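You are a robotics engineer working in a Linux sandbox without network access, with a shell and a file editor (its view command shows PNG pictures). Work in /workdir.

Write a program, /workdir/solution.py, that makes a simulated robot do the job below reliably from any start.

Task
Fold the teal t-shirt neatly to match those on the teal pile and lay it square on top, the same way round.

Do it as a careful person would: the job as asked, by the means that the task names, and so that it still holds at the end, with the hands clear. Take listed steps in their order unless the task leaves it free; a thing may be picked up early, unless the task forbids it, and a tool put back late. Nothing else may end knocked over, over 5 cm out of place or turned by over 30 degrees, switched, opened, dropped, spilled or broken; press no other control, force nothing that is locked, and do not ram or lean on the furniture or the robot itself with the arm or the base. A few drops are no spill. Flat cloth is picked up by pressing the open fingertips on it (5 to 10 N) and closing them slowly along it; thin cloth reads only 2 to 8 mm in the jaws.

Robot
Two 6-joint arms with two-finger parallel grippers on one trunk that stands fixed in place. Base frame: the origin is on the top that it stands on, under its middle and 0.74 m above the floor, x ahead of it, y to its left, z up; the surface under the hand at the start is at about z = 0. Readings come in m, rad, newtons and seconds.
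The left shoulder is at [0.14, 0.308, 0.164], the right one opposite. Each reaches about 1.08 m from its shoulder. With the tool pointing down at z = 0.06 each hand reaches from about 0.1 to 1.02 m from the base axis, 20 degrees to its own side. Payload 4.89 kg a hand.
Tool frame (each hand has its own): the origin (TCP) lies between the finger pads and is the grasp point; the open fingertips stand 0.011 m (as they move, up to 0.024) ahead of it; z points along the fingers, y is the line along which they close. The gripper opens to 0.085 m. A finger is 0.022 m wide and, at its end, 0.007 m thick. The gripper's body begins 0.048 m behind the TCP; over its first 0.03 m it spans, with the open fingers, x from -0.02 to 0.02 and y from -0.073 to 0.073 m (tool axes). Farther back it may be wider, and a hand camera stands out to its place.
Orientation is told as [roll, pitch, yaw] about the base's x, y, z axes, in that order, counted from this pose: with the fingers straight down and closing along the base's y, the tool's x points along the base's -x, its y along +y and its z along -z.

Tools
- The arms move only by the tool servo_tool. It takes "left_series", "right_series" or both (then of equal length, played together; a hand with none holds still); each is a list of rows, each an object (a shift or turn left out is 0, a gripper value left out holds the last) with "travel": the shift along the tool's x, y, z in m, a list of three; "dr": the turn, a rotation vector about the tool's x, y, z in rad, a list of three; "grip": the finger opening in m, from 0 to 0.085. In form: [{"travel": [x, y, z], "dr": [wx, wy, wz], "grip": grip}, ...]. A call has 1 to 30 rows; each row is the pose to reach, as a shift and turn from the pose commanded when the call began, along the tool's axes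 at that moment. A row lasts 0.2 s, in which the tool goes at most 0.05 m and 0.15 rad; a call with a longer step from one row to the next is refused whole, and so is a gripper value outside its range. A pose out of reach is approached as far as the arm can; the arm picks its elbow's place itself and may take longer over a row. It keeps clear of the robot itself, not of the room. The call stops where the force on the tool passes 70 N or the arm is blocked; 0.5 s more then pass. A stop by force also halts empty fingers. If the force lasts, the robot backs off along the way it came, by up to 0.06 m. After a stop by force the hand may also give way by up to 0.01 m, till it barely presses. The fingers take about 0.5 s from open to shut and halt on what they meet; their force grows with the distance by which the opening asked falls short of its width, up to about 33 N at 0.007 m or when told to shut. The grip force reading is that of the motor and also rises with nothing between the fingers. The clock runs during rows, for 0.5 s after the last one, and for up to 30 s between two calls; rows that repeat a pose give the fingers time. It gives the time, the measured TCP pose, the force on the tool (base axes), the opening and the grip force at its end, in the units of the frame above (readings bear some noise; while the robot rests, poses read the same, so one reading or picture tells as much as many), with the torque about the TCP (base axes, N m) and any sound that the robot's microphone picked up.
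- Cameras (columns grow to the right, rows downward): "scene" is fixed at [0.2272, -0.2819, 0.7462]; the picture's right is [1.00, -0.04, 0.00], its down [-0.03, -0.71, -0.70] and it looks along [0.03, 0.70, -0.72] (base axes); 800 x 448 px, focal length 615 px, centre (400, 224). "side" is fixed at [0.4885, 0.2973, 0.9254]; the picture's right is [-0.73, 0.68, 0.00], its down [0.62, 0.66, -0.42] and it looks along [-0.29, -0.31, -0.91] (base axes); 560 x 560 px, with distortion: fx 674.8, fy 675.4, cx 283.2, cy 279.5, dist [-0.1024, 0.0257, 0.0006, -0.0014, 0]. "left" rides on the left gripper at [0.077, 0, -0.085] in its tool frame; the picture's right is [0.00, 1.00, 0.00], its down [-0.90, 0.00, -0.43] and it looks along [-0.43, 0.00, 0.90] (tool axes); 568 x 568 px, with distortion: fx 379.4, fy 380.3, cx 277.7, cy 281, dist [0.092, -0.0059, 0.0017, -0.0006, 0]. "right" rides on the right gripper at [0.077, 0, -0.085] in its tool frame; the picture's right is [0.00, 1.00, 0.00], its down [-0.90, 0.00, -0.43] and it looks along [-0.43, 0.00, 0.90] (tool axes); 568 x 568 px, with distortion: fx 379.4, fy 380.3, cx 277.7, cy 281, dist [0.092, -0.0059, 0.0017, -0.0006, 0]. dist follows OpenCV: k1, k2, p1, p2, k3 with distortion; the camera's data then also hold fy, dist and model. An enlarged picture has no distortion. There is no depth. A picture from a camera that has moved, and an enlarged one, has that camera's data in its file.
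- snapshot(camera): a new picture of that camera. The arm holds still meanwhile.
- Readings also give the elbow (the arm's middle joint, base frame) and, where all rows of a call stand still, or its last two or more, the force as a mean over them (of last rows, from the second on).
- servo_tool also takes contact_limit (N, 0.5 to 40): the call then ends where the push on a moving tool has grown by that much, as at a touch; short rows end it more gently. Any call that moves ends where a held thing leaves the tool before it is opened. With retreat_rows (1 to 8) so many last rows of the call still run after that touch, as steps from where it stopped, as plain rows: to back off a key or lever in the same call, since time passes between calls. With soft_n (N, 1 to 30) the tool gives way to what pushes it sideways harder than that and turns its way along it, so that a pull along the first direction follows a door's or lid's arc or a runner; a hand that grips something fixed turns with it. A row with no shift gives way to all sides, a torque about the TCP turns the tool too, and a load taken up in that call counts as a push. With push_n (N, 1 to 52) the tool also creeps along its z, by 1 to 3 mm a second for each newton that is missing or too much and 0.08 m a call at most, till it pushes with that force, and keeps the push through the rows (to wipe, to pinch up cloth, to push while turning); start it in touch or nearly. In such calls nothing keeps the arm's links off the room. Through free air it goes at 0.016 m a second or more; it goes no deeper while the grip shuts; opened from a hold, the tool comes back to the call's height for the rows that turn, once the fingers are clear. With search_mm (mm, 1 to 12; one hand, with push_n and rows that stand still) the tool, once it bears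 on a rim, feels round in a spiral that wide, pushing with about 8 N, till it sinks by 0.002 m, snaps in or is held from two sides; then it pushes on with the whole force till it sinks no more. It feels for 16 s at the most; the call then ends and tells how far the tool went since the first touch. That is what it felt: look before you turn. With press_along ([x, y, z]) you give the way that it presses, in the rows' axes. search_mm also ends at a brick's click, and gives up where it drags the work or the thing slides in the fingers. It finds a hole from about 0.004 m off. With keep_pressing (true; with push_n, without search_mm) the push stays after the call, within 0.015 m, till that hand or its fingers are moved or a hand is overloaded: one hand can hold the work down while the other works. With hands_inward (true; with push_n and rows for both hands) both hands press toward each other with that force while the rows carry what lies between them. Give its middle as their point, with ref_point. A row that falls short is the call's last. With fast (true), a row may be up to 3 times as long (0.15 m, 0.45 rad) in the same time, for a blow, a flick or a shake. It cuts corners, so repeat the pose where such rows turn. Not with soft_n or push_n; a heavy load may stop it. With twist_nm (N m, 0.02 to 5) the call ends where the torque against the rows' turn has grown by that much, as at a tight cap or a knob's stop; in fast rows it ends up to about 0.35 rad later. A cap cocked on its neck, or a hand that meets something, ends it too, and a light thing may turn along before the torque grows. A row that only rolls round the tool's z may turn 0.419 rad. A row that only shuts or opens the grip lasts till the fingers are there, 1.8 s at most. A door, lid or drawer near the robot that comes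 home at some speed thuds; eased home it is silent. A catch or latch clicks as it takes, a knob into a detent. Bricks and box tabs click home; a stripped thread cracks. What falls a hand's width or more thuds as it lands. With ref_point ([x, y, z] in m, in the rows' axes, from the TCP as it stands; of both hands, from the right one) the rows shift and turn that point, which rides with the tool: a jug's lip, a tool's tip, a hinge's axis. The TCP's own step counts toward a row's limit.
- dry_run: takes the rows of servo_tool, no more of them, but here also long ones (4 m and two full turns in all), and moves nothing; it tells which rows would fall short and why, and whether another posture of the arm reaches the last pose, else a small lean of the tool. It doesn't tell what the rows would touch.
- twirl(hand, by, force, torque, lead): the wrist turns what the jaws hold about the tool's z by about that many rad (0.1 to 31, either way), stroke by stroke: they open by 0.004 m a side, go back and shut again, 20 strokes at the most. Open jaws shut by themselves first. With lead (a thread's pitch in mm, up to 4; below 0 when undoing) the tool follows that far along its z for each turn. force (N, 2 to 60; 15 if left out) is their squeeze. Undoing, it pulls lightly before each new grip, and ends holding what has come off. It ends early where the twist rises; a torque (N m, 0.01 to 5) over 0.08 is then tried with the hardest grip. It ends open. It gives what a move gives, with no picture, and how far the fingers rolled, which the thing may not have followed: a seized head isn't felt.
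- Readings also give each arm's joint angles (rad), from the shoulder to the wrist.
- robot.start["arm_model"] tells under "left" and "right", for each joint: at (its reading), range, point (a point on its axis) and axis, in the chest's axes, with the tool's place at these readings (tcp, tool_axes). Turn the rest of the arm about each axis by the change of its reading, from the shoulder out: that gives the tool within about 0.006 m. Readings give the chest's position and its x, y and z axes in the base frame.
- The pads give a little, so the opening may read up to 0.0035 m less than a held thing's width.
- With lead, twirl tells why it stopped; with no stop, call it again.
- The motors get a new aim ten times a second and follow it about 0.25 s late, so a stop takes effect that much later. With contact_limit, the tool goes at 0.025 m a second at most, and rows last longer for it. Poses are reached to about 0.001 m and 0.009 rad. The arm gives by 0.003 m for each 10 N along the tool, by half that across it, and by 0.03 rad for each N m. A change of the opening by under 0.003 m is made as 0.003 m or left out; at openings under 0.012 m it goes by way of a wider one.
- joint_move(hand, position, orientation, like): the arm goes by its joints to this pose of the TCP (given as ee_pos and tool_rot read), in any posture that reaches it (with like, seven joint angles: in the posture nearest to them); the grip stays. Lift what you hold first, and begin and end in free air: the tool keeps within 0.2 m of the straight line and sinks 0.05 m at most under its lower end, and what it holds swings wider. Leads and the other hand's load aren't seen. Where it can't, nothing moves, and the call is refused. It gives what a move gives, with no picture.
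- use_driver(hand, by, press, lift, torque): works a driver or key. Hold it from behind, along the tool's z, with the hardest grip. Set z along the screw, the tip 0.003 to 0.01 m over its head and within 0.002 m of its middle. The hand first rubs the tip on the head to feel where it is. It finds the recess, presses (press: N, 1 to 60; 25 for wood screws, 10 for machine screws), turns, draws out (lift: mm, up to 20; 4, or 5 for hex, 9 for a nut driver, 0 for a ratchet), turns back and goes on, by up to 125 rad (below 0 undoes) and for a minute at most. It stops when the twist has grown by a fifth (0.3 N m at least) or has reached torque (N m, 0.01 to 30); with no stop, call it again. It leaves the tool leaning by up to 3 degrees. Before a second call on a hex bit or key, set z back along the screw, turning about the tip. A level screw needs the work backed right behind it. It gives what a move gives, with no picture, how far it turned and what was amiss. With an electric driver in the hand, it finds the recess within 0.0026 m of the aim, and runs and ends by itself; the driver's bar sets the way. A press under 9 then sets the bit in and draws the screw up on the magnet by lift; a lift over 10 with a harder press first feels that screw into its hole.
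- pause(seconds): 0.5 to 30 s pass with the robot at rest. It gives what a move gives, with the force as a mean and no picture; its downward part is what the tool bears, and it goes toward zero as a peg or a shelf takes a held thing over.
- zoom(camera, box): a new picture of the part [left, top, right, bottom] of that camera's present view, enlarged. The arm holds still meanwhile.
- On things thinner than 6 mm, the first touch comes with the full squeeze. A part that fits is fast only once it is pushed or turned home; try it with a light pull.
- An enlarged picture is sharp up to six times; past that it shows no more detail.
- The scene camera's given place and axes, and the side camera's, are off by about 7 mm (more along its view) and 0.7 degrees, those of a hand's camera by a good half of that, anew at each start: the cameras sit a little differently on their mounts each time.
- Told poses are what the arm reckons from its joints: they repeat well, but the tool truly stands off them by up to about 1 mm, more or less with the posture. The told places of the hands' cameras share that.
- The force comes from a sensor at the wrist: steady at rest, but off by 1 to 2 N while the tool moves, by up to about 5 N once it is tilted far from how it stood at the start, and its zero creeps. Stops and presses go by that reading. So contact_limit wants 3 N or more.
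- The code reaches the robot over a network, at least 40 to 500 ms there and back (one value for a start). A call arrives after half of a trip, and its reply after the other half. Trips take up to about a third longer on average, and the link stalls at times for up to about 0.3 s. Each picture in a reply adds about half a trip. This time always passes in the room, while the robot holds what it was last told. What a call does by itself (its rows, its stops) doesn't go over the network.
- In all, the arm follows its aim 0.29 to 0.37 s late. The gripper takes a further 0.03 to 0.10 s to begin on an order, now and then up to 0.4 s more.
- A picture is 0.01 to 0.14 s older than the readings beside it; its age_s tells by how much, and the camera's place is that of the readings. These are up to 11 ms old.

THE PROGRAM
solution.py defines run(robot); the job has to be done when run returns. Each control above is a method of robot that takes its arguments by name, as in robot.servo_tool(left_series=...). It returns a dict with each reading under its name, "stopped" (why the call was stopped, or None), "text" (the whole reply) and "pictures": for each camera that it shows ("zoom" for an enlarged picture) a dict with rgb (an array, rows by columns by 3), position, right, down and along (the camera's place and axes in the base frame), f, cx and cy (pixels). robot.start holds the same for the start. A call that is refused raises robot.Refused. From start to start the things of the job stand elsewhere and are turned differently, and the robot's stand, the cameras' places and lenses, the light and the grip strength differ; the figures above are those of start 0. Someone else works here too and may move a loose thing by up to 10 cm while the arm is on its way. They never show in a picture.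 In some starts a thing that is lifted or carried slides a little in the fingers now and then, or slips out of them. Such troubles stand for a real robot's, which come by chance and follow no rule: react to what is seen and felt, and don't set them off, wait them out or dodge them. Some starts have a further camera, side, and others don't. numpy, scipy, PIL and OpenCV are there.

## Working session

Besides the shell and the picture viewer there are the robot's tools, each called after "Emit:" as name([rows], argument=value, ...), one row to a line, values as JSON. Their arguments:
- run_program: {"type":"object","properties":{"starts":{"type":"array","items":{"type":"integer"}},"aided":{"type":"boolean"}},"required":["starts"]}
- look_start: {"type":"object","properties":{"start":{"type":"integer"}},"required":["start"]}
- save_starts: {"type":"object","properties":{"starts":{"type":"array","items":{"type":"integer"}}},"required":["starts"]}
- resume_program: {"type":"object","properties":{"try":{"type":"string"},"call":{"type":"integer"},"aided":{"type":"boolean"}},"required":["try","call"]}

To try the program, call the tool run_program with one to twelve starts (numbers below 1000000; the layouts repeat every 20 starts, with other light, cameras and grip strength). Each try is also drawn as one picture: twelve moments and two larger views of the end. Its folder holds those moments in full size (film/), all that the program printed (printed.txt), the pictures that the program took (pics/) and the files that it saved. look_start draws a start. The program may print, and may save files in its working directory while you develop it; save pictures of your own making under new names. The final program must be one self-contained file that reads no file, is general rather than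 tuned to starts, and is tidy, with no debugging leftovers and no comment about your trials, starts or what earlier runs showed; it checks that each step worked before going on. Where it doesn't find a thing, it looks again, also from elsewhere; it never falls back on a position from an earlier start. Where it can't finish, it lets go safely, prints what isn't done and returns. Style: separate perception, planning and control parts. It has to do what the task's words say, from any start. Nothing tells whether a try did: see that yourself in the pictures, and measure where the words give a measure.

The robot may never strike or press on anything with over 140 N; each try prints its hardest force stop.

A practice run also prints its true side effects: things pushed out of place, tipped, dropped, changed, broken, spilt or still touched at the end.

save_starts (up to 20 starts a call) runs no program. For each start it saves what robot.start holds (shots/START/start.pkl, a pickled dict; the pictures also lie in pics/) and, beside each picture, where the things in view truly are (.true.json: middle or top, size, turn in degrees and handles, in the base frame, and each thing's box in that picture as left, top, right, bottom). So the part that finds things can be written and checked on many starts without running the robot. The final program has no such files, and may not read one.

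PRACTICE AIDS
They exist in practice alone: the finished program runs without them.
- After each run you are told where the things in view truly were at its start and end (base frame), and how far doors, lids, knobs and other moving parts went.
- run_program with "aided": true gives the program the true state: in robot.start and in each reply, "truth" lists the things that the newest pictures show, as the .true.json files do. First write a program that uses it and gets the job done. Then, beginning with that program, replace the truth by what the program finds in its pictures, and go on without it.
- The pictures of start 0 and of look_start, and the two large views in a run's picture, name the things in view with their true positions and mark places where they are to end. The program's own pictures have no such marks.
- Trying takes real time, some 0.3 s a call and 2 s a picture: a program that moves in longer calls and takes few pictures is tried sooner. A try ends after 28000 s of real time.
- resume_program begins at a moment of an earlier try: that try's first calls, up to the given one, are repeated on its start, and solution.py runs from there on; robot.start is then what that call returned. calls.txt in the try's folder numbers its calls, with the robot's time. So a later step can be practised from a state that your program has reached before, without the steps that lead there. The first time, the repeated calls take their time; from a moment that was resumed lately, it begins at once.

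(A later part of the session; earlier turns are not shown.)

View /workdir/dev/v.png

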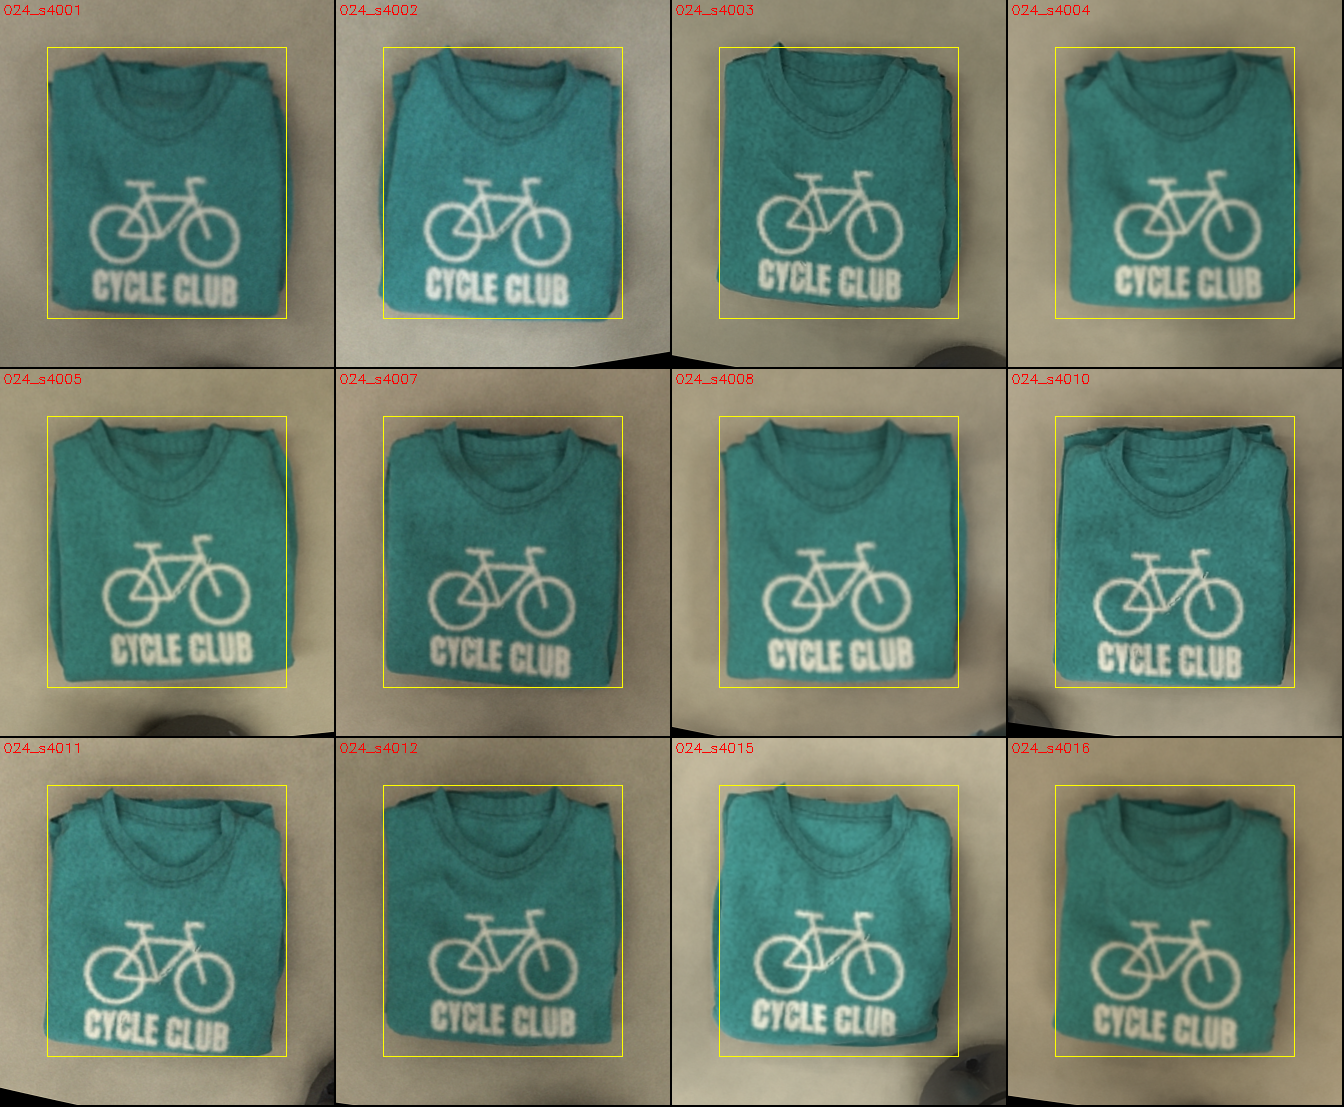

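View /workdir/runs/024_start4015/film.png

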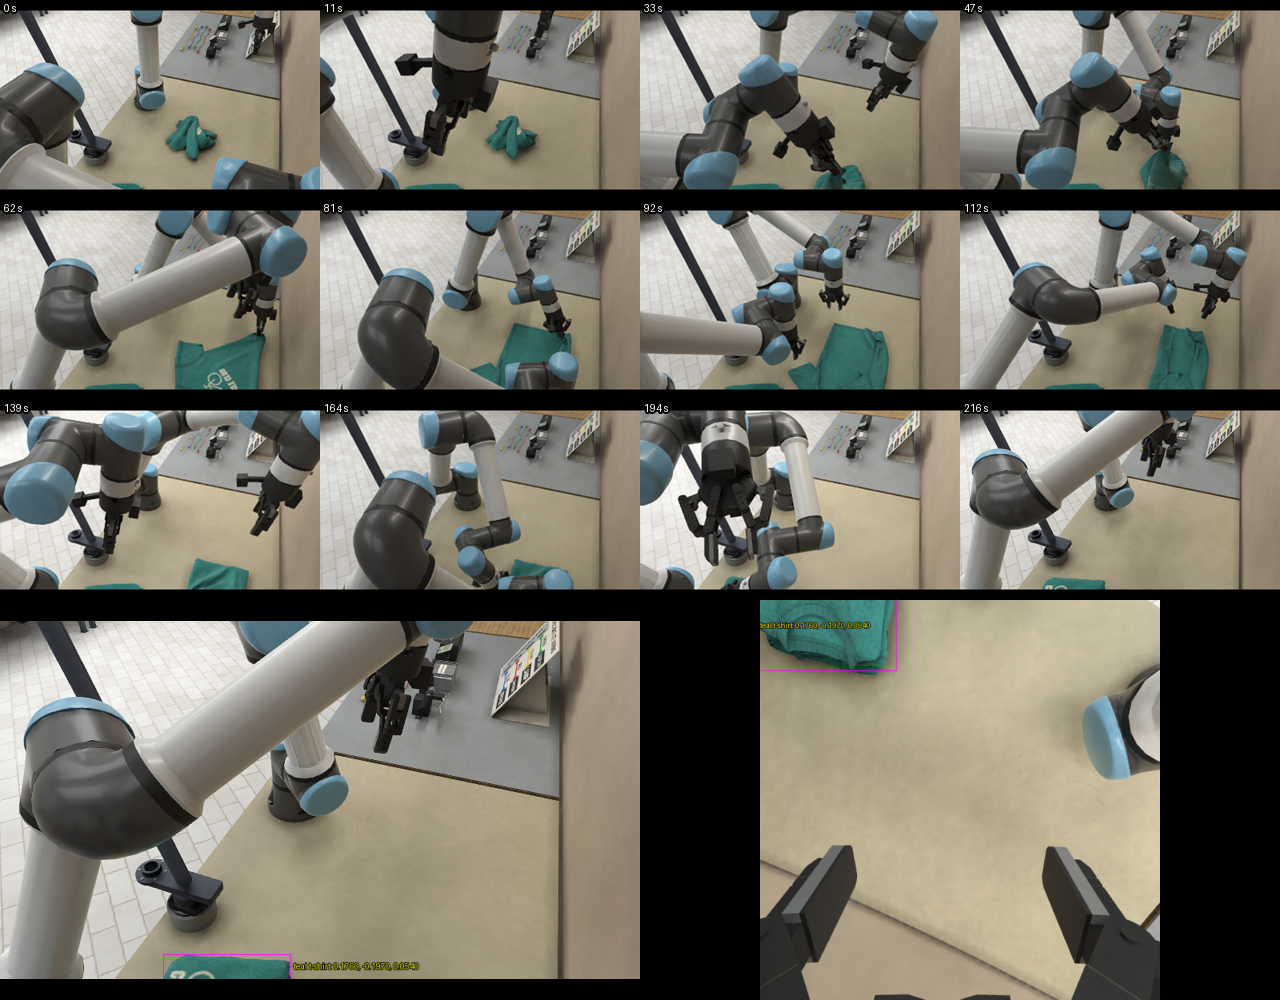

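```bash
cd /workdir; cat dev/src/arms.py; ls runs/024_start4015 runs/024_start4015/film runs/024_start4015/pics
```

```text
from shapes import *
# ======================================================================================================
# Planning: room for the arms
# ======================================================================================================

TOOL_DOWN = np.diag([-1.0, 1.0, -1.0])
Piece = namedtuple("Piece", "poses options watch thickness", defaults=({}, (), 0.0008))


def tool_axes(angles):
    """Rotation matrices of the tool for [roll, pitch, yaw] rows."""
    return Rotation.from_euler("xyz", angles).as_matrix() @ TOOL_DOWN


def tips_to_tcp(tips):
    """TCP poses for poses that give the fingertips' place and lowest height."""
    ahead = np.sqrt(0.057 ** 2 - np.maximum(tips[:, GRIP:] / 2 - 0.006, 0) ** 2) - 0.033
    poses = tips.copy()
    poses[:, :3] -= ahead * tool_axes(tips[:, ROLL:GRIP])[:, :, 2]
    poses[:, Z] += 0.009 * np.abs(np.sin(tips[:, PITCH]))
    return poses


def tcp_to_tips(pose):
    return 2 * pose - tips_to_tcp(pose[None])[0]


def segment_gaps(a0, a1, b0, b1):
    """Shortest distances between segments; the arguments broadcast."""
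    u, v, w = a1 - a0, b1 - b0, a0 - b0
    uu, vv, uv = (u * u).sum(-1) + 1e-12, (v * v).sum(-1) + 1e-12, (u * v).sum(-1)
    uw, vw = (u * w).sum(-1), (v * w).sum(-1)
    s = np.clip((uv * vw - vv * uw) / np.maximum(uu * vv - uv * uv, 1e-12), 0, 1)
    t = np.clip((uv * s + vw) / vv, 0, 1)
    s = np.clip((uv * t - uw) / uu, 0, 1)
    return np.linalg.norm(w + s[..., None] * u - t[..., None] * v, axis=-1)


class Arm:
    """Closed-form posture of one arm (elbow up) and its outline as capsules."""

    # pedestal, shoulder, upper arm, elbow, forearm, wrist 1, 2 and 3, knuckles, fingers, camera
    RADII = np.array([0.075, 0.06, 0.055, 0.06, 0.045, 0.045, 0.045, 0.045, 0.025, 0.015, 0.025])

    def __init__(self, model, chest):
        points = np.array(model["point"])[[0, 1, 3, 4, 5, 6]] + chest
        across = np.array(model["axis"][1])
        self.base = points[0]
        self.side = 1.0 if self.base[Y] < 0 else -1.0
        self.limits = np.array(model["range"])[[0, 1, 3, 4, 5, 6]]
        flat = points - np.outer(points @ across, across)
        self.upper, self.fore = np.linalg.norm(np.diff(flat[1:4], axis=0), axis=1)
        self.wrist = abs((points[5] - points[4]) @ model["axis"][5])
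        self.offset = abs((points[5] - points[0]) @ across)
        self.tool = abs((model["tcp"] + chest - points[4]) @ model["axis"][6])

    def solve(self, poses):
        """For each pose: the slack (rad) to joint limits and singularities, and the capsules' two ends."""
        tcp, (tx, ty, tz) = poses[:, :3], tool_axes(poses[:, ROLL:GRIP]).transpose(2, 0, 1)
        up = np.array([0.0, 0.0, 1.0])
        hub = tcp - self.tool * tz
        ahead, aside, _ = (hub - self.base).T
        radius = np.hypot(ahead, aside)
        swing = np.arctan2(aside, ahead) - self.side * np.arcsin(np.minimum(self.offset / radius, 1))
        out = np.c_[np.cos(swing), np.sin(swing), 0 * swing]
        inward = self.side * np.cross(up, out)
        link = unit(self.side * np.cross(tz, inward))
        knee = hub - self.wrist * link
        r, h = ((knee - self.base) * out).sum(1), knee[:, Z] - self.base[Z]
        bend = (r * r + h * h - self.upper ** 2 - self.fore ** 2) / (2 * self.upper * self.fore)
        q3 = np.arccos(np.clip(bend, -1, 1))
        q2 = np.arctan2(r, h) - np.arctan2(self.fore * np.sin(q3), self.upper + self.fore * np.cos(q3))
        q4 = q2 + q3 + np.pi / 2 - np.arctan2((link * out).sum(1), link[:, Z])
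        q4 = wrap(q4 - self.limits[3].mean()) + self.limits[3].mean()
        q5 = np.arccos(np.clip((tz * inward).sum(1), -1, 1))
        q6 = self.side * np.arctan2((link * ty).sum(1), -(link * tx).sum(1))
        joints = np.c_[self.side * swing, q2, q3, q4, q5, q6]
        slack = np.min([np.minimum(joints - self.limits[:, 0], self.limits[:, 1] - joints).min(1),
                        self.limits[5, 1] + 0.5 - np.abs(swing - poses[:, YAW]),
                        4 * (0.98 - bend), np.sin(q5) - 0.25, 5 * (radius - self.offset - 0.04)], axis=0)

        hinge = np.broadcast_to(self.base, hub.shape)
        elbow = hinge + self.upper * (np.sin(q2)[:, None] * out + np.cos(q2)[:, None] * up)
        shift = self.offset * inward
        jaw, knuckle = (poses[:, GRIP:] / 2 + 0.003) * ty, (0.038 + 0.13 * poses[:, GRIP:]) * ty
        capsules = [(hinge - 0.16 * up, hinge), (hinge, hinge + 1.1 * shift), (hinge + shift, elbow + shift),
                    (elbow + 1.1 * shift, elbow), (elbow, knee - shift), (knee - 1.1 * shift, knee),
                    (knee - 0.015 * link, hub), (hub - 0.015 * tz, tcp - 0.11 * tz),
                    (tcp - 0.075 * tz - knuckle, tcp - 0.075 * tz + knuckle), (tcp - jaw, tcp + jaw),
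                    (tcp - 0.13 * tz - 0.05 * tx, tcp - 0.095 * tz + 0.08 * tx)]
        return slack, np.array(capsules).transpose(1, 2, 0, 3)


class Route:
    """Fingertip rows for both hands. Pitch is only a wish: Cell.plan settles it.
    steadiness tells how much it matters that a hand keeps its pitch while it holds cloth."""

    FIELDS = {"z": Z, "roll": ROLL, "pitch": PITCH, "yaw": YAW, "grip": GRIP}

    def __init__(self, cell, poses):
        self.cell, self.breaks, self.surcharge, self.steadiness = cell, {}, 0.0, 1.0
        self.rows = {h: [tcp_to_tips(poses[h])] for h in HANDS}
        self.firm = {h: [1.0] for h in HANDS}
        self.load = {h: [0.0] for h in HANDS}

    def at(self, hand):
        return self.rows[hand][-1]

    def to(self, goals, rows=1, step=0.048, turn=0.3, curved=False):
        """Adds a leg. goals maps hands to dicts with any of at, FIELDS, firm (how much
        the pitch matters from there on) and load (how far cloth hangs under the fingers)."""
        ends = {}
        for hand in HANDS:
            end, goal = self.at(hand).copy(), goals.get(hand, {})
            place = goal.get("at", ())
            end[:len(place)] = place
            for name, index in self.FIELDS.items():
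                end[index] = goal.get(name, end[index])
            change = end - self.at(hand)
            rows = max(rows, np.linalg.norm(change[:3]) / step, np.linalg.norm(change[ROLL:GRIP]) / turn)
            ends[hand] = end
        rows = int(np.ceil(rows))
        for hand in HANDS:
            start, goal, pivot = self.at(hand), goals.get(hand, {}), self.cell.arms[hand].base[:2]
            leg = np.linspace(start, ends[hand], rows + 1)[1:]
            if curved:
                radii = np.linspace(*(np.linalg.norm(p[:2] - pivot) for p in (start, ends[hand])), rows + 1)[1:]
                leg[:, :2] = pivot + radii[:, None] * unit(leg[:, :2] - pivot)
            self.rows[hand] += list(leg)
            firm = goal.get("firm", self.firm[hand][-1])
            self.firm[hand] += [min(firm, 1.0) if curved and goal else firm] * (rows - 1) + [firm]
            self.load[hand] += [goal.get("load", self.load[hand][-1])] * rows
        return self

    def wait(self, rows=1):
        return self.to({}, rows)

    def cut(self, **details):
        """Ends a piece. Details: the options of servo_tool for it, the hands that are to watch the
        cloth under them after it, and the least thickness that shut fingers must then hold."""
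        self.breaks[len(self.rows[LEFT]) - 1] = details
        return self


class Plan:
    """Rows of TCP poses in pieces, with their cost and the least room (m) that they leave."""

    def __init__(self, poses, breaks, cost, margin):
        self.poses, self.cost, self.margin = poses, cost, margin
        cuts = sorted({0, *breaks, len(poses[LEFT]) - 1})
        self.pieces = [Piece({h: poses[h][a + 1:b + 1] for h in HANDS}, **breaks.get(b, {}))
                       for a, b in zip(cuts, cuts[1:])]


class Cell:
    """The two arms, the camera mast between them, the table top, the wall and the pile."""

    MAST = np.array([[[0.0, 0.0, 0.0], [0.03, 0.0, 0.1]], [[0.01, 0.0, 0.12], [-0.25, 0.0, 1.0]]])
    MAST_RADII = np.array([0.05, 0.025])
    CEILING = 1.1
    PITCHES = np.arange(-12, 13) * 0.1
    COMFORT = 0.025
    # What the outer capsules of one arm keep clear of each capsule of the other
    KEEP_OUT = np.tile([0.025, 0.045, 0.028, 0.025, 0.012, 0.01, 0.01, 0.01, 0.008, 0.008, 0.01], (7, 1))
    KEEP_OUT[:4, 2], KEEP_OUT[-1, -1] = 0.016, 0.025

    def __init__(self, start, wall):
        chest = np.array(start["chest position"])
        self.arms = {h: Arm(start["arm_model"][h], chest) for h in HANDS}
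        self.wall, self.pile = wall, None

    def room(self, hand, poses, load=0.0):
        """Room that one arm has to its limits, itself and the things round it; and its capsules."""
        (slack, ends), radii = self.arms[hand].solve(poses), Arm.RADII
        room = [0.15 * slack, (self.wall - ends[..., X].max(0) - radii).min(1),
                (self.CEILING - ends[..., Z].max(0) - radii).min(1),
                (ends[..., Z].min(0) - radii)[:, [5, 6, 7, 8, 10]].min(1)]
        gaps = segment_gaps(*ends[:, :, 2:, None], self.MAST[:, 0], self.MAST[:, 1])
        room.append((gaps - radii[2:, None] - self.MAST_RADII).min((1, 2)))
        gaps = segment_gaps(*ends[:, :, 6:, None], *ends[:, :, None, :3])
        room.append((gaps - radii[6:, None] - radii[:3]).min((1, 2)) - 0.04)
        room.append((segment_gaps(*ends[:, :, 8:], *ends[:, :, 4:5]) - radii[8:] - radii[4]).min(1))
        bottom = poses[:, :3] - np.minimum(load, poses[:, Z])[:, None] * (0, 0, 1)
        room.append((segment_gaps(poses[:, None, :3], bottom[:, None], *ends[:, :, :3]) - radii[:3]).min(1))
        if self.pile:
            room.append((self._from_pile(np.linspace(*ends[:, :, 5:], 3)) - radii[5:]).min((0, 2)))
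        return np.min(room, axis=0), ends

    def _from_pile(self, points):
        """Signed distances from the pile."""
        beside = np.abs(self.pile.local(points[..., :2])) - FOLDED / 2 - 0.008
        beyond = np.concatenate([beside, points[..., Z:] - PILE_HEIGHT], -1)
        return np.linalg.norm(np.maximum(beyond, 0), axis=-1) + np.minimum(beyond.max(-1), 0)

    def shy_of_pedestal(self):
        """A small shift that keeps a shirt on the pile from the right arm's pedestal, where the two stand close."""
        base = np.r_[self.arms[RIGHT].base[:2], 0]
        return np.clip(0.1 - self._from_pile(base), 0, 0.005) * unit(self.pile.origin - base[:2])

    def between(self, first, second):
        """Room between two arms, given by their capsules."""
        gaps = [segment_gaps(*outer[..., 4:, None, :], *whole[..., None, :, :])
                for outer, whole in ((first, second), (second, first))]
        return (np.minimum(*gaps) - Arm.RADII[4:, None] - Arm.RADII - self.KEEP_OUT).min((-1, -2))

    def plan(self, route):
        """Picks each row's pitch so that both arms have room."""
        tips = {h: np.array(route.rows[h]) for h in HANDS}
        rows, count = np.arange(len(tips[LEFT])), len(self.PITCHES)
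        alone, capsules, runs, costs, rooms = {}, {}, {}, {}, {}
        for hand in HANDS:
            grid = np.repeat(tips[hand][:, None], count, 1)
            grid[..., PITCH] = self.PITCHES
            room, ends = self.room(hand, tips_to_tcp(grid.reshape(-1, 7)), np.repeat(route.load[hand], count))
            alone[hand], capsules[hand] = room.reshape(-1, count), ends.reshape(2, len(rows), count, -1, 3)
        for hand, other in (HANDS, HANDS[::-1]) * 2:
            room, own = alone[hand], tips[hand]
            if other in runs:
                room = np.minimum(room, self.between(capsules[hand], capsules[other][:, rows, runs[other], None]))
            cost = (np.array(route.firm[hand])[:, None] * (self.PITCHES - own[:, PITCH:YAW]) ** 2
                    + 1.5 * (np.maximum(self.COMFORT - room, 0) / 0.01) ** 2 + 3000 * np.maximum(-room, 0))
            steadiness = np.maximum(np.where(own[:, GRIP] == 0, route.steadiness, 1), 10 * (own[:, Z] < 0.008))
            runs[hand], costs[hand] = self._smoothest(cost, own[0, PITCH], steadiness)
            rooms[hand] = room[rows, runs[hand]]
        for hand in HANDS:
            tips[hand][1:, PITCH] = self.PITCHES[runs[hand][1:]]
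        margin = min(room[1:].min() - min(room[0], 0) for room in rooms.values())
        cost = sum(costs.values()) + 0.3 * len(rows) + route.surcharge
        return Plan({h: tips_to_tcp(tips[h]) for h in HANDS}, route.breaks, cost, margin)

    def _smoothest(self, cost, start, steadiness):
        """Cheapest run of pitches through a rows-by-pitches cost table."""
        change = np.abs(self.PITCHES[:, None] - self.PITCHES)
        moving = np.where(change < 0.25, 0.5 * change + 20 * change ** 2, 1e6)
        total, back = 1e6 * (np.arange(len(change)) != np.abs(self.PITCHES - start).argmin()), []
        for row, weight in zip(cost[1:], steadiness[1:]):
            options = total + weight * moving
            back.append(options.argmin(1))
            total = options.min(1) + row
        run = [total.argmin()]
        for pointers in back[::-1]:
            run.append(pointers[run[-1]])
        return np.array(run[::-1]), total.min()

    def yaws(self, grasps, flips):
        """For each hand, one of the two yaws that make its grasp, wound so as to suit the wrist there."""
        yaws = {}
        for (hand, grasp), flip in zip(grasps.items(), flips):
            arm = self.arms[hand]
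            natural = heading(grasp.anchor - arm.base[:2]) - 0.3 * arm.side
            yaws[hand] = natural + wrap(grasp.angle + (flip - 0.5) * np.pi - natural)
        return yaws
runs/024_start4015:
calls.txt
film
film.png
offsets.pk
pics
printed.txt
solution.py

runs/024_start4015/film:
00_0s.png
01_11s.png
02_33s.png
03_47s.png
04_62s.png
05_81s.png
06_92s.png
07_112s.png
08_139s.png
09_164s.png
10_194s.png
11_216s.png

runs/024_start4015/pics:
000_left.json
000_left.png
000_right.json
000_right.png
000_scene.json
000_scene.png
000_side.json
000_side.png
002_left.json
002_left.png
003_right.json
003_right.png
005_left.json
005_left.png
006_right.json
006_right.png
009_left.json
009_left.png
010_right.json
010_right.png
013_right.json
013_right.png
014_left.json
014_left.png
016_left.json
016_left.png
019_right.json
019_right.png
025_left.json
025_left.png
028_left.json
028_left.png
038_right.json
038_right.png
040_right.json
040_right.png
051_right.json
051_right.png
053_left.json
053_left.png
055_left.json
055_left.png
056_right.json
056_right.png
063_right.json
063_right.png
064_left.json
064_left.png
070_left.json
070_left.png
071_right.json
071_right.png
078_right.json
078_right.png
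079_left.json
079_left.png
087_right.json
087_right.png
088_left.json
088_left.png
094_left.json
094_left.png
095_right.json
095_right.png
122_right.json
122_right.png
```

```bash
cd /workdir; cat dev/src/planner.py dev/src/driver.py
```

```text
from moves import *
# ======================================================================================================
# Planning: the steps of the job
# ======================================================================================================


class Planner:
    """Turns what was seen into plans that begin where the hands are."""

    CAMERA = np.array([0.077, 0.0, -0.096])
    CAMERA_AXES = np.array([[0.0, 1.0, 0.0], [-0.903, 0.0, -0.43], [-0.43, 0.0, 0.903]]).T
    # Places (x, y, z, roll, pitch, yaw) where an idle hand is out of the way
    PARKS = {LEFT: [(0.36, 0.62, 0.4, 0, -0.8, -1.3), (0.5, 0.47, 0.55, 0, -0.5, 0), (0.35, 0.38, 0.6, 0, -0.8, 1.0)],
             RIGHT: [(0.35, -0.45, 0.45, 0, 0, 0), (0.35, -0.38, 0.6, 0, -0.8, -1.0)]}
    # The distance between the side creases, and the cloth that the round of a crease takes up
    WIDTH, BULGE = 0.202, 0.008
    # How far short of the collar the hem is let go
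    HEM_SHORT = 0.058
    # Where the packet is held: to either side of its middle, and inward from the shoulders
    PACKET_GRIP = 0.08, 0.056
    # Where the packet is laid, in the pile's axes, to allow for its settling
    SETTLING = -0.003, -0.01

    def __init__(self, cell, poses, can_follow):
        self.cell, self.poses, self.can_follow = cell, poses, can_follow

    def choose(self, build, *choices, enough=0.0, first=None):
        """The cheapest plan over all combinations of choices; one that costs less than enough ends the search."""
        def attempt(choice, ahead):
            moves = Moves(self.cell, self.poses, ahead)
            build(moves, *choice)
            return self.cell.plan(moves), choice

        def workable(plan):
            return plan.margin > 0.02 or self.can_follow(plan)

        options = []
        for choice in itertools.product(*choices):
            options.append(attempt(choice, first))
            if options[-1][0].cost < enough and workable(options[-1][0]):
                return options[-1][0]
        best = min(options, key=lambda option: option[0].cost)[1]
        options += [attempt(best, h) for h in HANDS if h != first]
        plans = sorted((plan for plan, _ in options if plan.margin > -0.012), key=lambda plan: plan.cost)
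        for plan in plans[:8]:
            if plan.cost >= enough and workable(plan):
                return plan
        if not plans or plans[0].margin < 0:
            raise NoRoom("the arms have no room")
        return plans[0]

    # Where things go

    def beside_pile(self, shirt, outline, margin):
        """Moves a placement to the left till an outline is clear of the pile."""
        while covers(self.cell.pile, shirt.world(traced(outline)), margin).any():
            shirt = Placement(shirt.origin + (0, 0.005), shirt.angle)
        return shirt

    def layout(self):
        """Where the shirt is to lie face down: one crease near the wall, and the collar to the right,
        with room for a finger between it and the pile."""
        shirt = Placement((min(self.cell.wall - 0.068, 0.62) - FOLDED[0] / 2, -0.12), np.pi / 2)
        return self.beside_pile(shirt, [(-0.1, -0.025), (0.1, -0.025)] + SLEEVE + FLANK, 0.02)

    def diagonal(self):
        """Where the right hand is to lay its sleeve down when the shirt is doubled along a diagonal."""
        sleeve = np.array([min(self.cell.wall - 0.053, 0.64), -0.2])
        shirt = Placement(sleeve + (-0.222, 0.114), 0.77)
        outline = np.vstack([sided(SLEEVE[:2], -1), COLLAR, SLEEVE])
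        return sleeve + self.beside_pile(shirt, outline, 0.015).origin - shirt.origin

    def midway(self):
        """An x well clear of both the robot and the wall."""
        return min(self.cell.wall - 0.2, 0.46)

    # Looking

    def viewpoint(self, hand, region, other=None, yaws=(0, -0.35, 0.35, -0.7, 0.7), shift=(0, 0), lowest=0.51):
        """Goal from which a hand's camera best sees places on the table; other is the other hand's place."""
        middle = np.r_[(region.min(0) + region.max(0)) / 2, 0]
        back, height, pitch, yaw = np.array(list(itertools.product(
            np.arange(-3, 4) * 0.04, np.arange(lowest, 0.72, 0.05), np.arange(-3, 7) * 0.1, yaws))).T
        cameras = middle + np.c_[shift[X] - back, np.full_like(back, shift[Y]), height]
        axes = tool_axes(np.c_[0 * yaw, pitch, yaw])
        tips = np.c_[cameras - axes @ self.CAMERA, 0 * yaw, pitch, yaw, np.full_like(yaw, OPEN)]
        local = (np.c_[region, np.zeros(len(region))] - cameras[:, None]) @ (axes @ self.CAMERA_AXES)
        across, down = local[..., 0] / local[..., 2], local[..., 1] / local[..., 2]
        beyond = np.max([np.abs(across) - 0.66, -0.66 - down, down - 0.1, 0 * down], axis=(0, 2))
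        room, ends = self.cell.room(hand, tips_to_tcp(tips))
        if other is not None:
            others = self.cell.room(HANDS[hand == LEFT], tips_to_tcp(np.array([other])))[1]
            room = np.minimum(room, self.cell.between(ends, others))
        cost = 30 * beyond + 6 * (back / height) ** 2 + 2 * height + 0.3 * yaw ** 2 + 300 * np.maximum(0.03 - room, 0)
        return dict(at=tips[cost.argmin()], firm=60, load=0)

    def look(self, left_region, right_region, shift=(0, 0), **limits):
        """Each camera goes over its region; shift moves the left one aside."""
        left = self.viewpoint(LEFT, left_region, shift=shift, **limits)
        goals = {LEFT: left, RIGHT: self.viewpoint(RIGHT, right_region, left["at"], **limits)}
        return self.choose(lambda moves: moves.travel(goals).wait())

    def glance(self, yaw, height):
        """Both cameras look at the table ahead of them, turned by a yaw."""
        regions = [(self.cell.wall - 0.2, y) + rectangle((0.1, 0.1)) for y in (0.2, -0.2)]
        return self.look(*regions, yaws=(yaw,), lowest=height)

    # Unfolding

    def _trail(self, moves, y, yaw):
        """The right hand hangs the shirt at a y and trails its lowest corner onto the table."""
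        x = self.midway()
        moves.surcharge += 60 * (0.3 - y)
        moves.to({RIGHT: dict(at=(x, y - 0.1, 0.45), yaw=(moves.at(RIGHT)[YAW] + yaw) / 2, pitch=-0.3, firm=2),
                  LEFT: dict(at=(0.40, 0.66, 0.42), yaw=0, pitch=-0.2, firm=1)}, step=0.09, curved=True)
        moves.to({RIGHT: dict(at=(x, y, 0.62), yaw=yaw, pitch=-0.7)}, step=0.06).wait(2)
        moves.to({RIGHT: dict(at=(x, y - 0.12, 0.50))}, rows=4)
        view = self.viewpoint(LEFT, (x, y - 0.05) + rectangle((0.22, 0.3)), yaws=(-0.4,), lowest=0.41)
        moves.to({RIGHT: dict(at=(x, y - 0.38, 0.36), pitch=-0.4), LEFT: view}, rows=7, step=0.08).wait()

    def hang(self, tip, yaw, flat, mirrored=False):
        """The right hand picks the shirt up by a tip, pressing on one that lies flat, and trails it with
        a yaw; a sleeve that lies mirrored is given another half turn."""
        across = tip.angle + np.pi / 2
        inset, thick, press = (0.027, 0.001, 8) if flat else (0.022, 0.006, 0)
        anchor = tip.place - inset * direction(tip.angle) - 0.025 * direction(across)
        grasps = {RIGHT: Grasp(anchor, across, 0.05, thick, press)}

        def hang(moves, y, flip, park):
            moves.surcharge = 60 * (flip != mirrored)
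            moves.pinch(grasps, self.cell.yaws(grasps, [flip]), {LEFT: dict(at=park, firm=1)}, firm=12).cut()
            moves.to({RIGHT: dict(at=(*(moves.at(RIGHT)[:2] + (0.44, 0.1)) / 2, 0.2), firm=2)}, step=0.07)
            self._trail(moves, y, yaw)

        return self.choose(hang, (0.28, 0.2, 0.12), (0, 1), self.PARKS[LEFT], first=LEFT)

    def hang_again(self, yaw):
        return self.choose(self._trail, (0.28, 0.2, 0.12), [yaw])

    def take_tail(self, tip):
        """The left hand takes the trailing corner, and both hands hold the shirt up, still slack."""
        grasps = {LEFT: Grasp(tip.place - 0.03 * direction(tip.angle), tip.angle, 0.05, 0.002, press=8)}
        span = np.clip(np.linalg.norm(np.r_[grasps[LEFT].anchor, 0] - tcp_to_tips(self.poses[RIGHT])[:3]), 0.3, 0.5)
        x, y = self.diagonal() - (0.25, 0)

        def take(moves, flip):
            yaws = self.cell.yaws(grasps, [flip])
            moves.surcharge = 5 * abs(yaws[LEFT] - tip.angle + np.pi / 2 + 0.5)
            moves.pinch(grasps, yaws).to({LEFT: dict(z=0.12)}, step=0.06)
            moves.to({LEFT: dict(at=(x, y + span, 0.4), yaw=yaws[LEFT] + wrap(np.pi / 2 - tip.angle), pitch=0),
                      RIGHT: dict(at=(x, y, 0.4), pitch=-0.4, yaw=0.7)}, step=0.06)

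        return self.choose(take, (0, 1))

    def lay_diagonal(self):
        """Lays the taut shirt out, doubled along the line between the hands; the right one lets go and looks."""
        x, y = self.diagonal()
        region = np.array([(x, y), (x - 0.3, y + 0.08), (x - 0.38, y + 0.35), (x - 0.1, y + 0.45)])

        def lay(moves):
            moves.to({h: dict(at=(x - 0.35, moves.at(h)[Y], 0.34), load=0.3) for h in HANDS}, rows=4).wait()
            moves.to({h: dict(at=(x, moves.at(h)[Y], 0.02), pitch=-0.2, load=0) for h in HANDS}, rows=10)
            moves.release({RIGHT: -np.pi / 2})
            moves.travel({RIGHT: self.viewpoint(RIGHT, region, moves.at(LEFT))}).wait()

        return self.choose(lay)

    # Folding

    def fold_far_side(self, by_collar, by_hem, side):
        """Hangs the shirt by the shoulder, where the crease is to be, and by the hem corner of the same side,
        and lays it down toward the wall with that side folded over. by_collar and by_hem place the shirt;
        by_hem is None where the left hand holds the hem corner already."""
        anchors = {RIGHT: np.array([self.WIDTH / 2 - 0.017, 0.04]),
                   LEFT: np.subtract(HEM, (0.03, 0.02) if by_hem else 0.021)}
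        grasps = {RIGHT: Grasp(by_collar.world(anchors[RIGHT] * (side, 1)), by_collar.angle + side * np.pi / 2,
                               0.04, 0.0, press=8)}
        if by_hem:
            grasps[LEFT] = Grasp(by_hem.world(anchors[LEFT] * (side, 1)), by_hem.angle + side * np.pi / 2, 0.05)
        turns = {h: wrap((side > 0) * np.pi - (grasps[h].angle if h in grasps else np.pi / 2)) for h in HANDS}
        goal = self.layout()
        ends = {h: goal.world(anchors[h] * (-1, 1) - (0, 0.004 * (h == LEFT))) for h in HANDS}
        lengths = {LEFT: anchors[LEFT][0] + HALF_WIDTH, RIGHT: anchors[RIGHT][0] + TIP[0]}
        heights = {h: np.array([lengths[RIGHT] + 0.05, 0.04]) + anchors[h][0] - anchors[RIGHT][0] for h in HANDS}
        crease, flap = goal.origin[X] + self.WIDTH / 2, anchors[LEFT][0] - self.WIDTH / 2 - self.BULGE

        def lay(moves, lag, lean, *flips):
            moves.surcharge = 300 * (0.055 - lag) + 40 * lean
            yaws = self.cell.yaws(grasps, flips)
            if by_hem:
                moves.pinch({LEFT: grasps[LEFT]}, yaws)
            idle = None if by_hem else {LEFT: dict(roll=moves.lean(LEFT, -np.pi / 2, 0.4))}
            moves.pinch({RIGHT: grasps[RIGHT]}, yaws, idle)
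            moves.to({h: dict(z=0.08, pitch=0) for h in HANDS}, rows=2).cut()
            x = ends[RIGHT][X] - lengths[RIGHT] - lag
            starts = {h: np.array([x + 0.02 * (h == LEFT), ends[h][Y], heights[h][0]]) for h in HANDS}
            moves.to({h: dict(at=(0.38, *starts[h][1:] - (0, 0.1)), yaw=moves.at(h)[YAW] + turns[h], roll=0)
                      for h in HANDS}, step=0.07, turn=0.2)
            moves.to({h: dict(at=(0.34, *starts[h][1:] + (0, 0.02)), load=lengths[h]) for h in HANDS}, rows=3)
            moves.to({h: dict(at=starts[h] + (0.02, 0, 0.01)) for h in HANDS}, step=0.04)
            moves.to({h: dict(at=starts[h]) for h in HANDS}, rows=2).cut()
            moves.drag(ends, lengths, 0.0, heights, lag, (0, lean), 11)
            for share, arch in ((0.5, 0.9), (0.85, 0.55), (1, 0)):
                moves.to({LEFT: dict(at=(crease - share * flap, ends[LEFT][Y], 0.012 + arch * flap),
                                     roll=moves.lean(LEFT, 0, 0.45)),
                          RIGHT: dict(at=(*ends[RIGHT] - (0.006, 0), 0.014))}, rows=2, step=0.06)
            moves.wait().cut().release({LEFT: np.pi, RIGHT: 0}, 0.04, pleat=RIGHT)

        return self.choose(lay, (0.055, 0.035, 0.015), (0.1, 0.3), *[(0, 1)] * len(grasps), enough=30)

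    def fold_near_side(self, near, far):
        """Pulls the open side straight and folds it over, parallel to the far crease."""
        sleeve, hem, outward = np.array([0.24, 0.118]), np.subtract(HEM, 0.02), far.angle + np.pi / 2
        grasps = {LEFT: Grasp(near.hem.world(hem), outward, 0.04),
                  RIGHT: Grasp(near.sleeve.world(sleeve), outward, 0.04)}
        middle, corner = far.local(near.collar.origin)[0], far.local(grasps[LEFT].anchor)
        straight = {LEFT: corner, RIGHT: np.array([middle, corner[1] - hem[1]]) + sleeve}
        width = 0.8 * self.WIDTH + 0.4 * middle
        heights = {LEFT: 0.014, RIGHT: 0.025}
        ends = {h: np.r_[far.world((2 * width - u + self.BULGE, d)), heights[h]] for h, (u, d) in straight.items()}

        def fold(moves, lean, *flips):
            moves.surcharge = 50 * (0.45 - lean)
            moves.pinch(grasps, self.cell.yaws(grasps, flips))
            moves.to({h: dict(at=(*far.world(straight[h]), 0.02)) for h in HANDS}, step=0.015)
            moves.fold(ends, outward, 7, lean)

        return self.choose(fold, (0.45, 0.25, 0.1), (0, 1), (0, 1))

    def fold_hem(self, strip):
        """Folds the hem up to just short of the collar: turning the packet over shifts it the rest of the way.
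        A skewed pinch takes in more cloth, so it stops shorter still."""
        box, anchors = strip.box, [corner - (np.sign(corner[0]) * 0.03, 0.02) for corner in strip.hem_corners()]

        def fold(moves, skew, lean, order, *flips):
            moves.surcharge = 50 * (0.45 - lean) + 40 * skew
            crease = (np.mean(anchors, 0)[1] - strip.size[1] / 2 + self.HEM_SHORT + 0.015 * skew) / 2
            places = dict(zip(HANDS, anchors[::order]))
            grasps = {h: Grasp(box.world((u, d)), box.angle + (h == RIGHT) * skew * np.sign(u), 0.04, press=9)
                      for h, (u, d) in places.items()}
            moves.pinch(grasps, self.cell.yaws(grasps, flips))
            ends = {h: np.r_[box.world((1.05 * u, 2 * crease - d)), 0.024] for h, (u, d) in places.items()}
            moves.fold(ends, box.angle, 12, lean)

        return self.choose(fold, (0, 0.4, 0.8), (0.45, 0.2), (1, -1), (0, 1), (0, 1), enough=35)

    def lay_on_pile(self, packet):
        """Takes the packet by its shoulders, so that it turns over as it hangs, and lays it face up on the pile."""
        box, pile, (aside, inset) = packet.box, self.cell.pile, self.PACKET_GRIP
        edge, outward, forward = packet.shoulders(aside), box.angle + np.pi, pile.angle + np.pi
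        length, turn = packet.size[1] / 2 + edge - inset, wrap(pile.angle - outward)
        top, sides, d = length + 0.015, {LEFT: 1, RIGHT: -1}, inset - edge
        grasps = {h: Grasp(box.world((side * aside, d)), outward, inset + 0.018, 0.007, press=8, bite=0.005)
                  for h, side in sides.items()}
        apart = {h: side * (aside + 0.002) for h, side in sides.items()}
        ends = {h: pile.world(np.add(self.SETTLING, (-apart[h], d))) + self.cell.shy_of_pedestal() for h in HANDS}

        def lay(moves, late, leans, flip, tilt):
            moves.surcharge = 4000 * late + 40 * abs(leans[0] - leans[1]) + 30 * tilt + 30 * (1 - flip)
            moves.steadiness = 25
            yaws = self.cell.yaws(grasps, (1, flip))
            pitches = {h: (0.4 * (h == RIGHT) - tilt) * np.cos(box.angle - np.pi / 2 - yaws[h]) for h in HANDS}
            moves.pinch(grasps, yaws, pitches=pitches)
            for z in np.linspace(0.25, 1, 4) * (top + 0.02):
                moves.to({h: dict(at=(*box.world((apart[h], d + 0.8 * sag(z, length))), z), roll=0) for h in HANDS}, 2)
            moves.cut()
            first = np.mean([moves.at(h)[:2] for h in HANDS], 0)
            last = np.mean(list(ends.values()), 0) - (length - late) * direction(forward)
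            bend = (first + last) / 2 + (0.1, 0)
            for share in np.linspace(0, 1, 15)[1:]:
                eased = (1 - np.cos(np.pi * share)) / 2
                turned, z = turn * min(1.25 * eased, 1), PILE_HEIGHT + top + 0.02 * np.sin(np.pi * share)
                frame = Placement((1 - eased) ** 2 * first + 2 * eased * (1 - eased) * bend + eased ** 2 * last,
                                  box.angle + turned)
                moves.to({h: dict(at=(*frame.world((apart[h], 0)), z), yaw=yaws[h] + turned, load=length,
                                  roll=moves.lean(h, outward, leans[0] * eased, yaws[h])) for h in HANDS}, step=0.08)
            moves.wait().cut()
            moves.drag(ends, dict.fromkeys(HANDS, length), forward, dict.fromkeys(HANDS, (top, 0.022)), -late,
                       -np.array(leans), 9, PILE_HEIGHT)
            moves.wait().cut().release(dict.fromkeys(HANDS, forward), 0.055, dip=0.006)

        return self.choose(lay, (0, 0.012, 0.025), [(0.4, 0.45), (0.6, 0.45), (0.4, 0.15)], (1, 0), (0.2, 0.4, 0.6),
                           enough=33)

    def pat(self, side):
        """A hand pats one side of the laid shirt flat, from the shoulder to the folded end."""
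        pile, opening = self.cell.pile, 0.05
        places = pile.world([(0.06 * side, d) for d in (-0.085, 0.0, 0.045, 0.085)])

        def pat(moves, hand, flip, park):
            other = HANDS[hand == LEFT]
            yaw = self.cell.yaws({hand: Grasp(places[-1], pile.angle + np.pi / 2, opening)}, [flip])[hand]
            moves.travel({hand: dict(at=(*places[0], PILE_HEIGHT + 0.09, 0, 0, yaw, opening), firm=2),
                          other: dict(at=self.PARKS[other][park], firm=1)})
            for place in places:
                moves.to({hand: dict(at=(*place, PILE_HEIGHT + 0.05))}).wait().cut()
                moves.to({hand: dict(z=PILE_HEIGHT + 0.009)}, rows=3).wait(2)
                moves.to({hand: dict(z=PILE_HEIGHT + 0.05)}, rows=2)
            moves.to({hand: dict(z=PILE_HEIGHT + 0.09)}).wait(2)

        return self.choose(pat, HANDS[::-1], (0, 1), (1, 0), enough=30)

    def withdraw(self):
        """Both hands go up and to the left, which also swings the right shoulder away from the pile."""
        return self.choose(lambda moves: moves.travel({
            LEFT: dict(at=(0.36, 0.6, 0.45, 0, 0, 0, OPEN), firm=1),
            RIGHT: dict(at=(0.34, 0.12, 0.45, 0, 0, 0.5, OPEN), firm=1)}).wait())

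    # Starting over

    def pluck(self, place, surface):
        """A hand lifts the shirt by a pleat at any place; surface is the height of what it lies on."""
        def pluck(moves, hand, angle, flip, park):
            grasps = {hand: Grasp(place - 0.025 * direction(angle), angle, 0.05, 0.0, 8, surface + 0.016)}
            other = HANDS[hand == LEFT]
            moves.pinch(grasps, self.cell.yaws(grasps, [flip]), {other: dict(at=self.PARKS[other][park], firm=1)})
            moves.to({hand: dict(z=0.3)})

        return self.choose(pluck, HANDS, (np.pi / 2, 0), (0, 1), (0, 1), enough=15)

    def put_down(self, hand):
        """One hand lays what it holds on the free part of the table, the held part to the left."""
        x, other = self.midway(), HANDS[hand == LEFT]
        y = self.beside_pile(Placement((x, 0.0), np.pi / 2), [(0.12, -0.08), (-0.12, -0.08)], 0.03).origin[Y]

        def down(moves, yaw, park):
            moves.to({other: dict(grip=OPEN, load=0)}, rows=2).travel({other: dict(at=park, firm=1)})
            moves.to({hand: dict(z=max(moves.at(hand)[Z], 0.3), roll=0, load=0, firm=1)}, step=0.06)
            moves.to({hand: dict(at=(x, y, 0.52), yaw=yaw, pitch=-0.4)}, step=0.06, curved=True).wait(2)
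            moves.to({hand: dict(at=(x, y + 0.12, 0.16))}, step=0.06)
            moves.to({hand: dict(at=(x, y + 0.3, 0.016), pitch=0)}, rows=5)
            moves.release({hand: np.pi / 2})

        return self.choose(down, (0.35, 0.0, 0.8), self.PARKS[other])

    def open_hands(self):
        def release(moves):
            moves.to({h: dict(grip=0.05) for h in HANDS}, rows=3)
            moves.to({h: dict(z=max(moves.at(h)[Z], Moves.HOVER), roll=0) for h in HANDS})

        return self.choose(release)
from planner import *
# ======================================================================================================
# Control: the arms
# ======================================================================================================


class Driver:
    """Plays rows of TCP poses and keeps track of what was commanded."""

    def __init__(self, robot):
        self.robot, self.reading, self.trail = robot, robot.start, []
        self.poses = {h: self._measured(h) for h in HANDS}

    def holds(self, hand, thickness=0.0008):
        return self.poses[hand][GRIP] == 0 and self.reading[hand + "_opening"] > thickness

    def strained(self):
        """Whether cloth between the hands pulls hard on both."""
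        return all(self.holds(h) and np.hypot(*self.reading[h + "_contact_force"][:2]) > 15 for h in HANDS)

    def play(self, poses, **options):
        """Returns why the move ended early, or None. A few rows on the way may fall short."""
        goals, shortfalls = np.stack([poses[h] for h in HANDS], 1), 0
        while len(goals):
            rows, owners = self._steps(goals, 1.0 if options else 3.0)
            count = int(np.ceil(len(rows) / np.ceil(len(rows) / 30)))
            stopped, short = self._call(dict(zip(HANDS, rows[:count].swapaxes(0, 1))), options)
            self.trail += list(rows[:short - 1 if short else count])
            if stopped:
                return stopped
            goals = goals[owners[short - 1] + 1:] if short else goals[owners[count]:] if count < len(rows) else ()
            shortfalls += bool(short)
            if short and (shortfalls > 3 or not len(goals)) and self._miss(rows[short - 1]) > 0.015:
                return "a hand fell short"
        return None

    def back_off(self):
        """Retraces the last few rows, clear of the table and with the grips as they are."""
        rows, before = np.reshape(self.trail[:-5:-1], (-1, 2, 7)), self.trail[:-4]
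        rows[..., Z], rows[..., GRIP] = np.maximum(rows[..., Z], 0.05), [self.poses[h][GRIP] for h in HANDS]
        self.play(dict(zip(HANDS, rows.swapaxes(0, 1))))
        self.trail = before

    def pull_taut(self):
        """Moves the left hand away from the right one till the cloth pulls; returns their distance."""
        poses = {h: np.repeat(self.poses[h][None], 24, 0) for h in HANDS}
        poses[LEFT][:, Y] += np.linspace(0.005, 0.12, 24)
        self.play(poses, contact_limit=3.0)
        return np.linalg.norm(np.subtract(*(tcp_to_tips(self.poses[h])[:3] for h in HANDS)))

    def open_in_place(self):
        self.play({h: np.tile(np.r_[self.poses[h][:GRIP], 0.05], (3, 1)) for h in HANDS})

    def can_follow(self, plan):
        """Asks the robot whether a plan is within its reach."""
        stride = int(np.ceil((len(plan.poses[LEFT]) - 1) / 30))
        for first in range(1, stride + 1):
            try:
                series = {h + "_series": self._series(h, plan.poses[h][first::stride]) for h in HANDS}
                if "fall short" in self.robot.dry_run(**series)["text"]:
                    return False
            except self.robot.Refused:
                continue
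        return True

    def _measured(self, hand, yaw_near=0.0):
        roll, pitch, yaw = self.reading[hand + "_tool_rot"]
        return np.r_[self.reading[hand + "_ee_pos"], roll, pitch, yaw_near + wrap(yaw - yaw_near),
                     min(self.reading[hand + "_opening"], OPEN)]

    def _miss(self, goals):
        misses = np.array([self._measured(h, goal[YAW]) - goal for h, goal in zip(HANDS, goals)])
        return max(np.linalg.norm(misses[:, :3], axis=1).max(), np.abs(misses[:, ROLL:GRIP]).max() / 7)

    @staticmethod
    def _length(steps):
        """The longest of some steps, in plain rows of servo_tool."""
        return max(np.linalg.norm(steps[:, :3], axis=1).max() / 0.049, np.abs(steps[:, ROLL:GRIP]).sum(1).max() / 0.148)

    def _steps(self, goals, stretch):
        """Rows that are short enough for servo_tool, and the goal that each leads to."""
        rows, owners = [np.array([self.poses[h] for h in HANDS])], []
        for index, goal in enumerate(goals):
            count = int(self._length(goal - rows[-1]) / stretch) + 1
            rows += list(np.linspace(rows[-1], goal, count + 1)[1:])
            owners += [index] * count
        return np.array(rows[1:]), owners

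    def _series(self, hand, poses):
        """Rows of servo_tool for TCP poses."""
        path = np.vstack([self.poses[hand], poses])
        axes = tool_axes(path[:, ROLL:GRIP])
        travel = (path[1:, :3] - path[0, :3]) @ axes[0]
        turns = Rotation.from_matrix(axes[0].T @ axes[1:]).as_rotvec()
        series = [{"travel": t.tolist(), "dr": r.tolist()} for t, r in zip(travel, turns)]
        for row, before, grip in zip(series, path[:, GRIP], poses[:, GRIP]):
            if abs(grip - before) > 1e-6:
                row["grip"] = float(np.clip(grip, 0, OPEN))
        return series

    def _ending(self, poses):
        """Why the last call was stopped, or None, and the number of the row that ended it early, or 0.
        Cloth that comes away from open fingers does not count as a stop."""
        stopped = self.reading["stopped"]
        if stopped:
            row = re.search(r"row (\d+)", stopped)
            row = min(int(row[1]) if row else 1, len(poses[LEFT]))
            harmless = any(f"({h} hand): the held thing" in stopped and poses[h][row - 1, GRIP] > 0.02 for h in HANDS)
            return None if harmless else stopped, row
        row = re.search(r"hand out of reach.*?rows? (\d+)", self.reading["text"])
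        return None, int(row[1]) if row and self._miss([poses[h][-1] for h in HANDS]) > 0.005 else 0

    def _call(self, poses, options):
        """One call of servo_tool; returns how it ended."""
        arguments = dict(options)
        steps = {h: np.diff(np.vstack([self.poses[h], poses[h]]), axis=0) for h in HANDS}
        for hand in [h for h in HANDS if np.abs(steps[h]).max() > 1e-7] or [RIGHT]:
            arguments[hand + "_series"] = self._series(hand, poses[hand])
            if self._length(steps[hand]) > 1.007:
                arguments["fast"] = True
        self.reading = self.robot.servo_tool(**arguments)
        stopped, short = self._ending(poses)
        for hand in HANDS:
            goal = poses[hand][short - 1].copy()
            now = self._measured(hand, goal[YAW])
            if short or "push_n" in options:
                goal[:GRIP] = now[:GRIP]
            if stopped:
                goal[GRIP] = now[GRIP] * (now[GRIP] > 0.025)
            self.poses[hand] = goal
        return stopped, short
```

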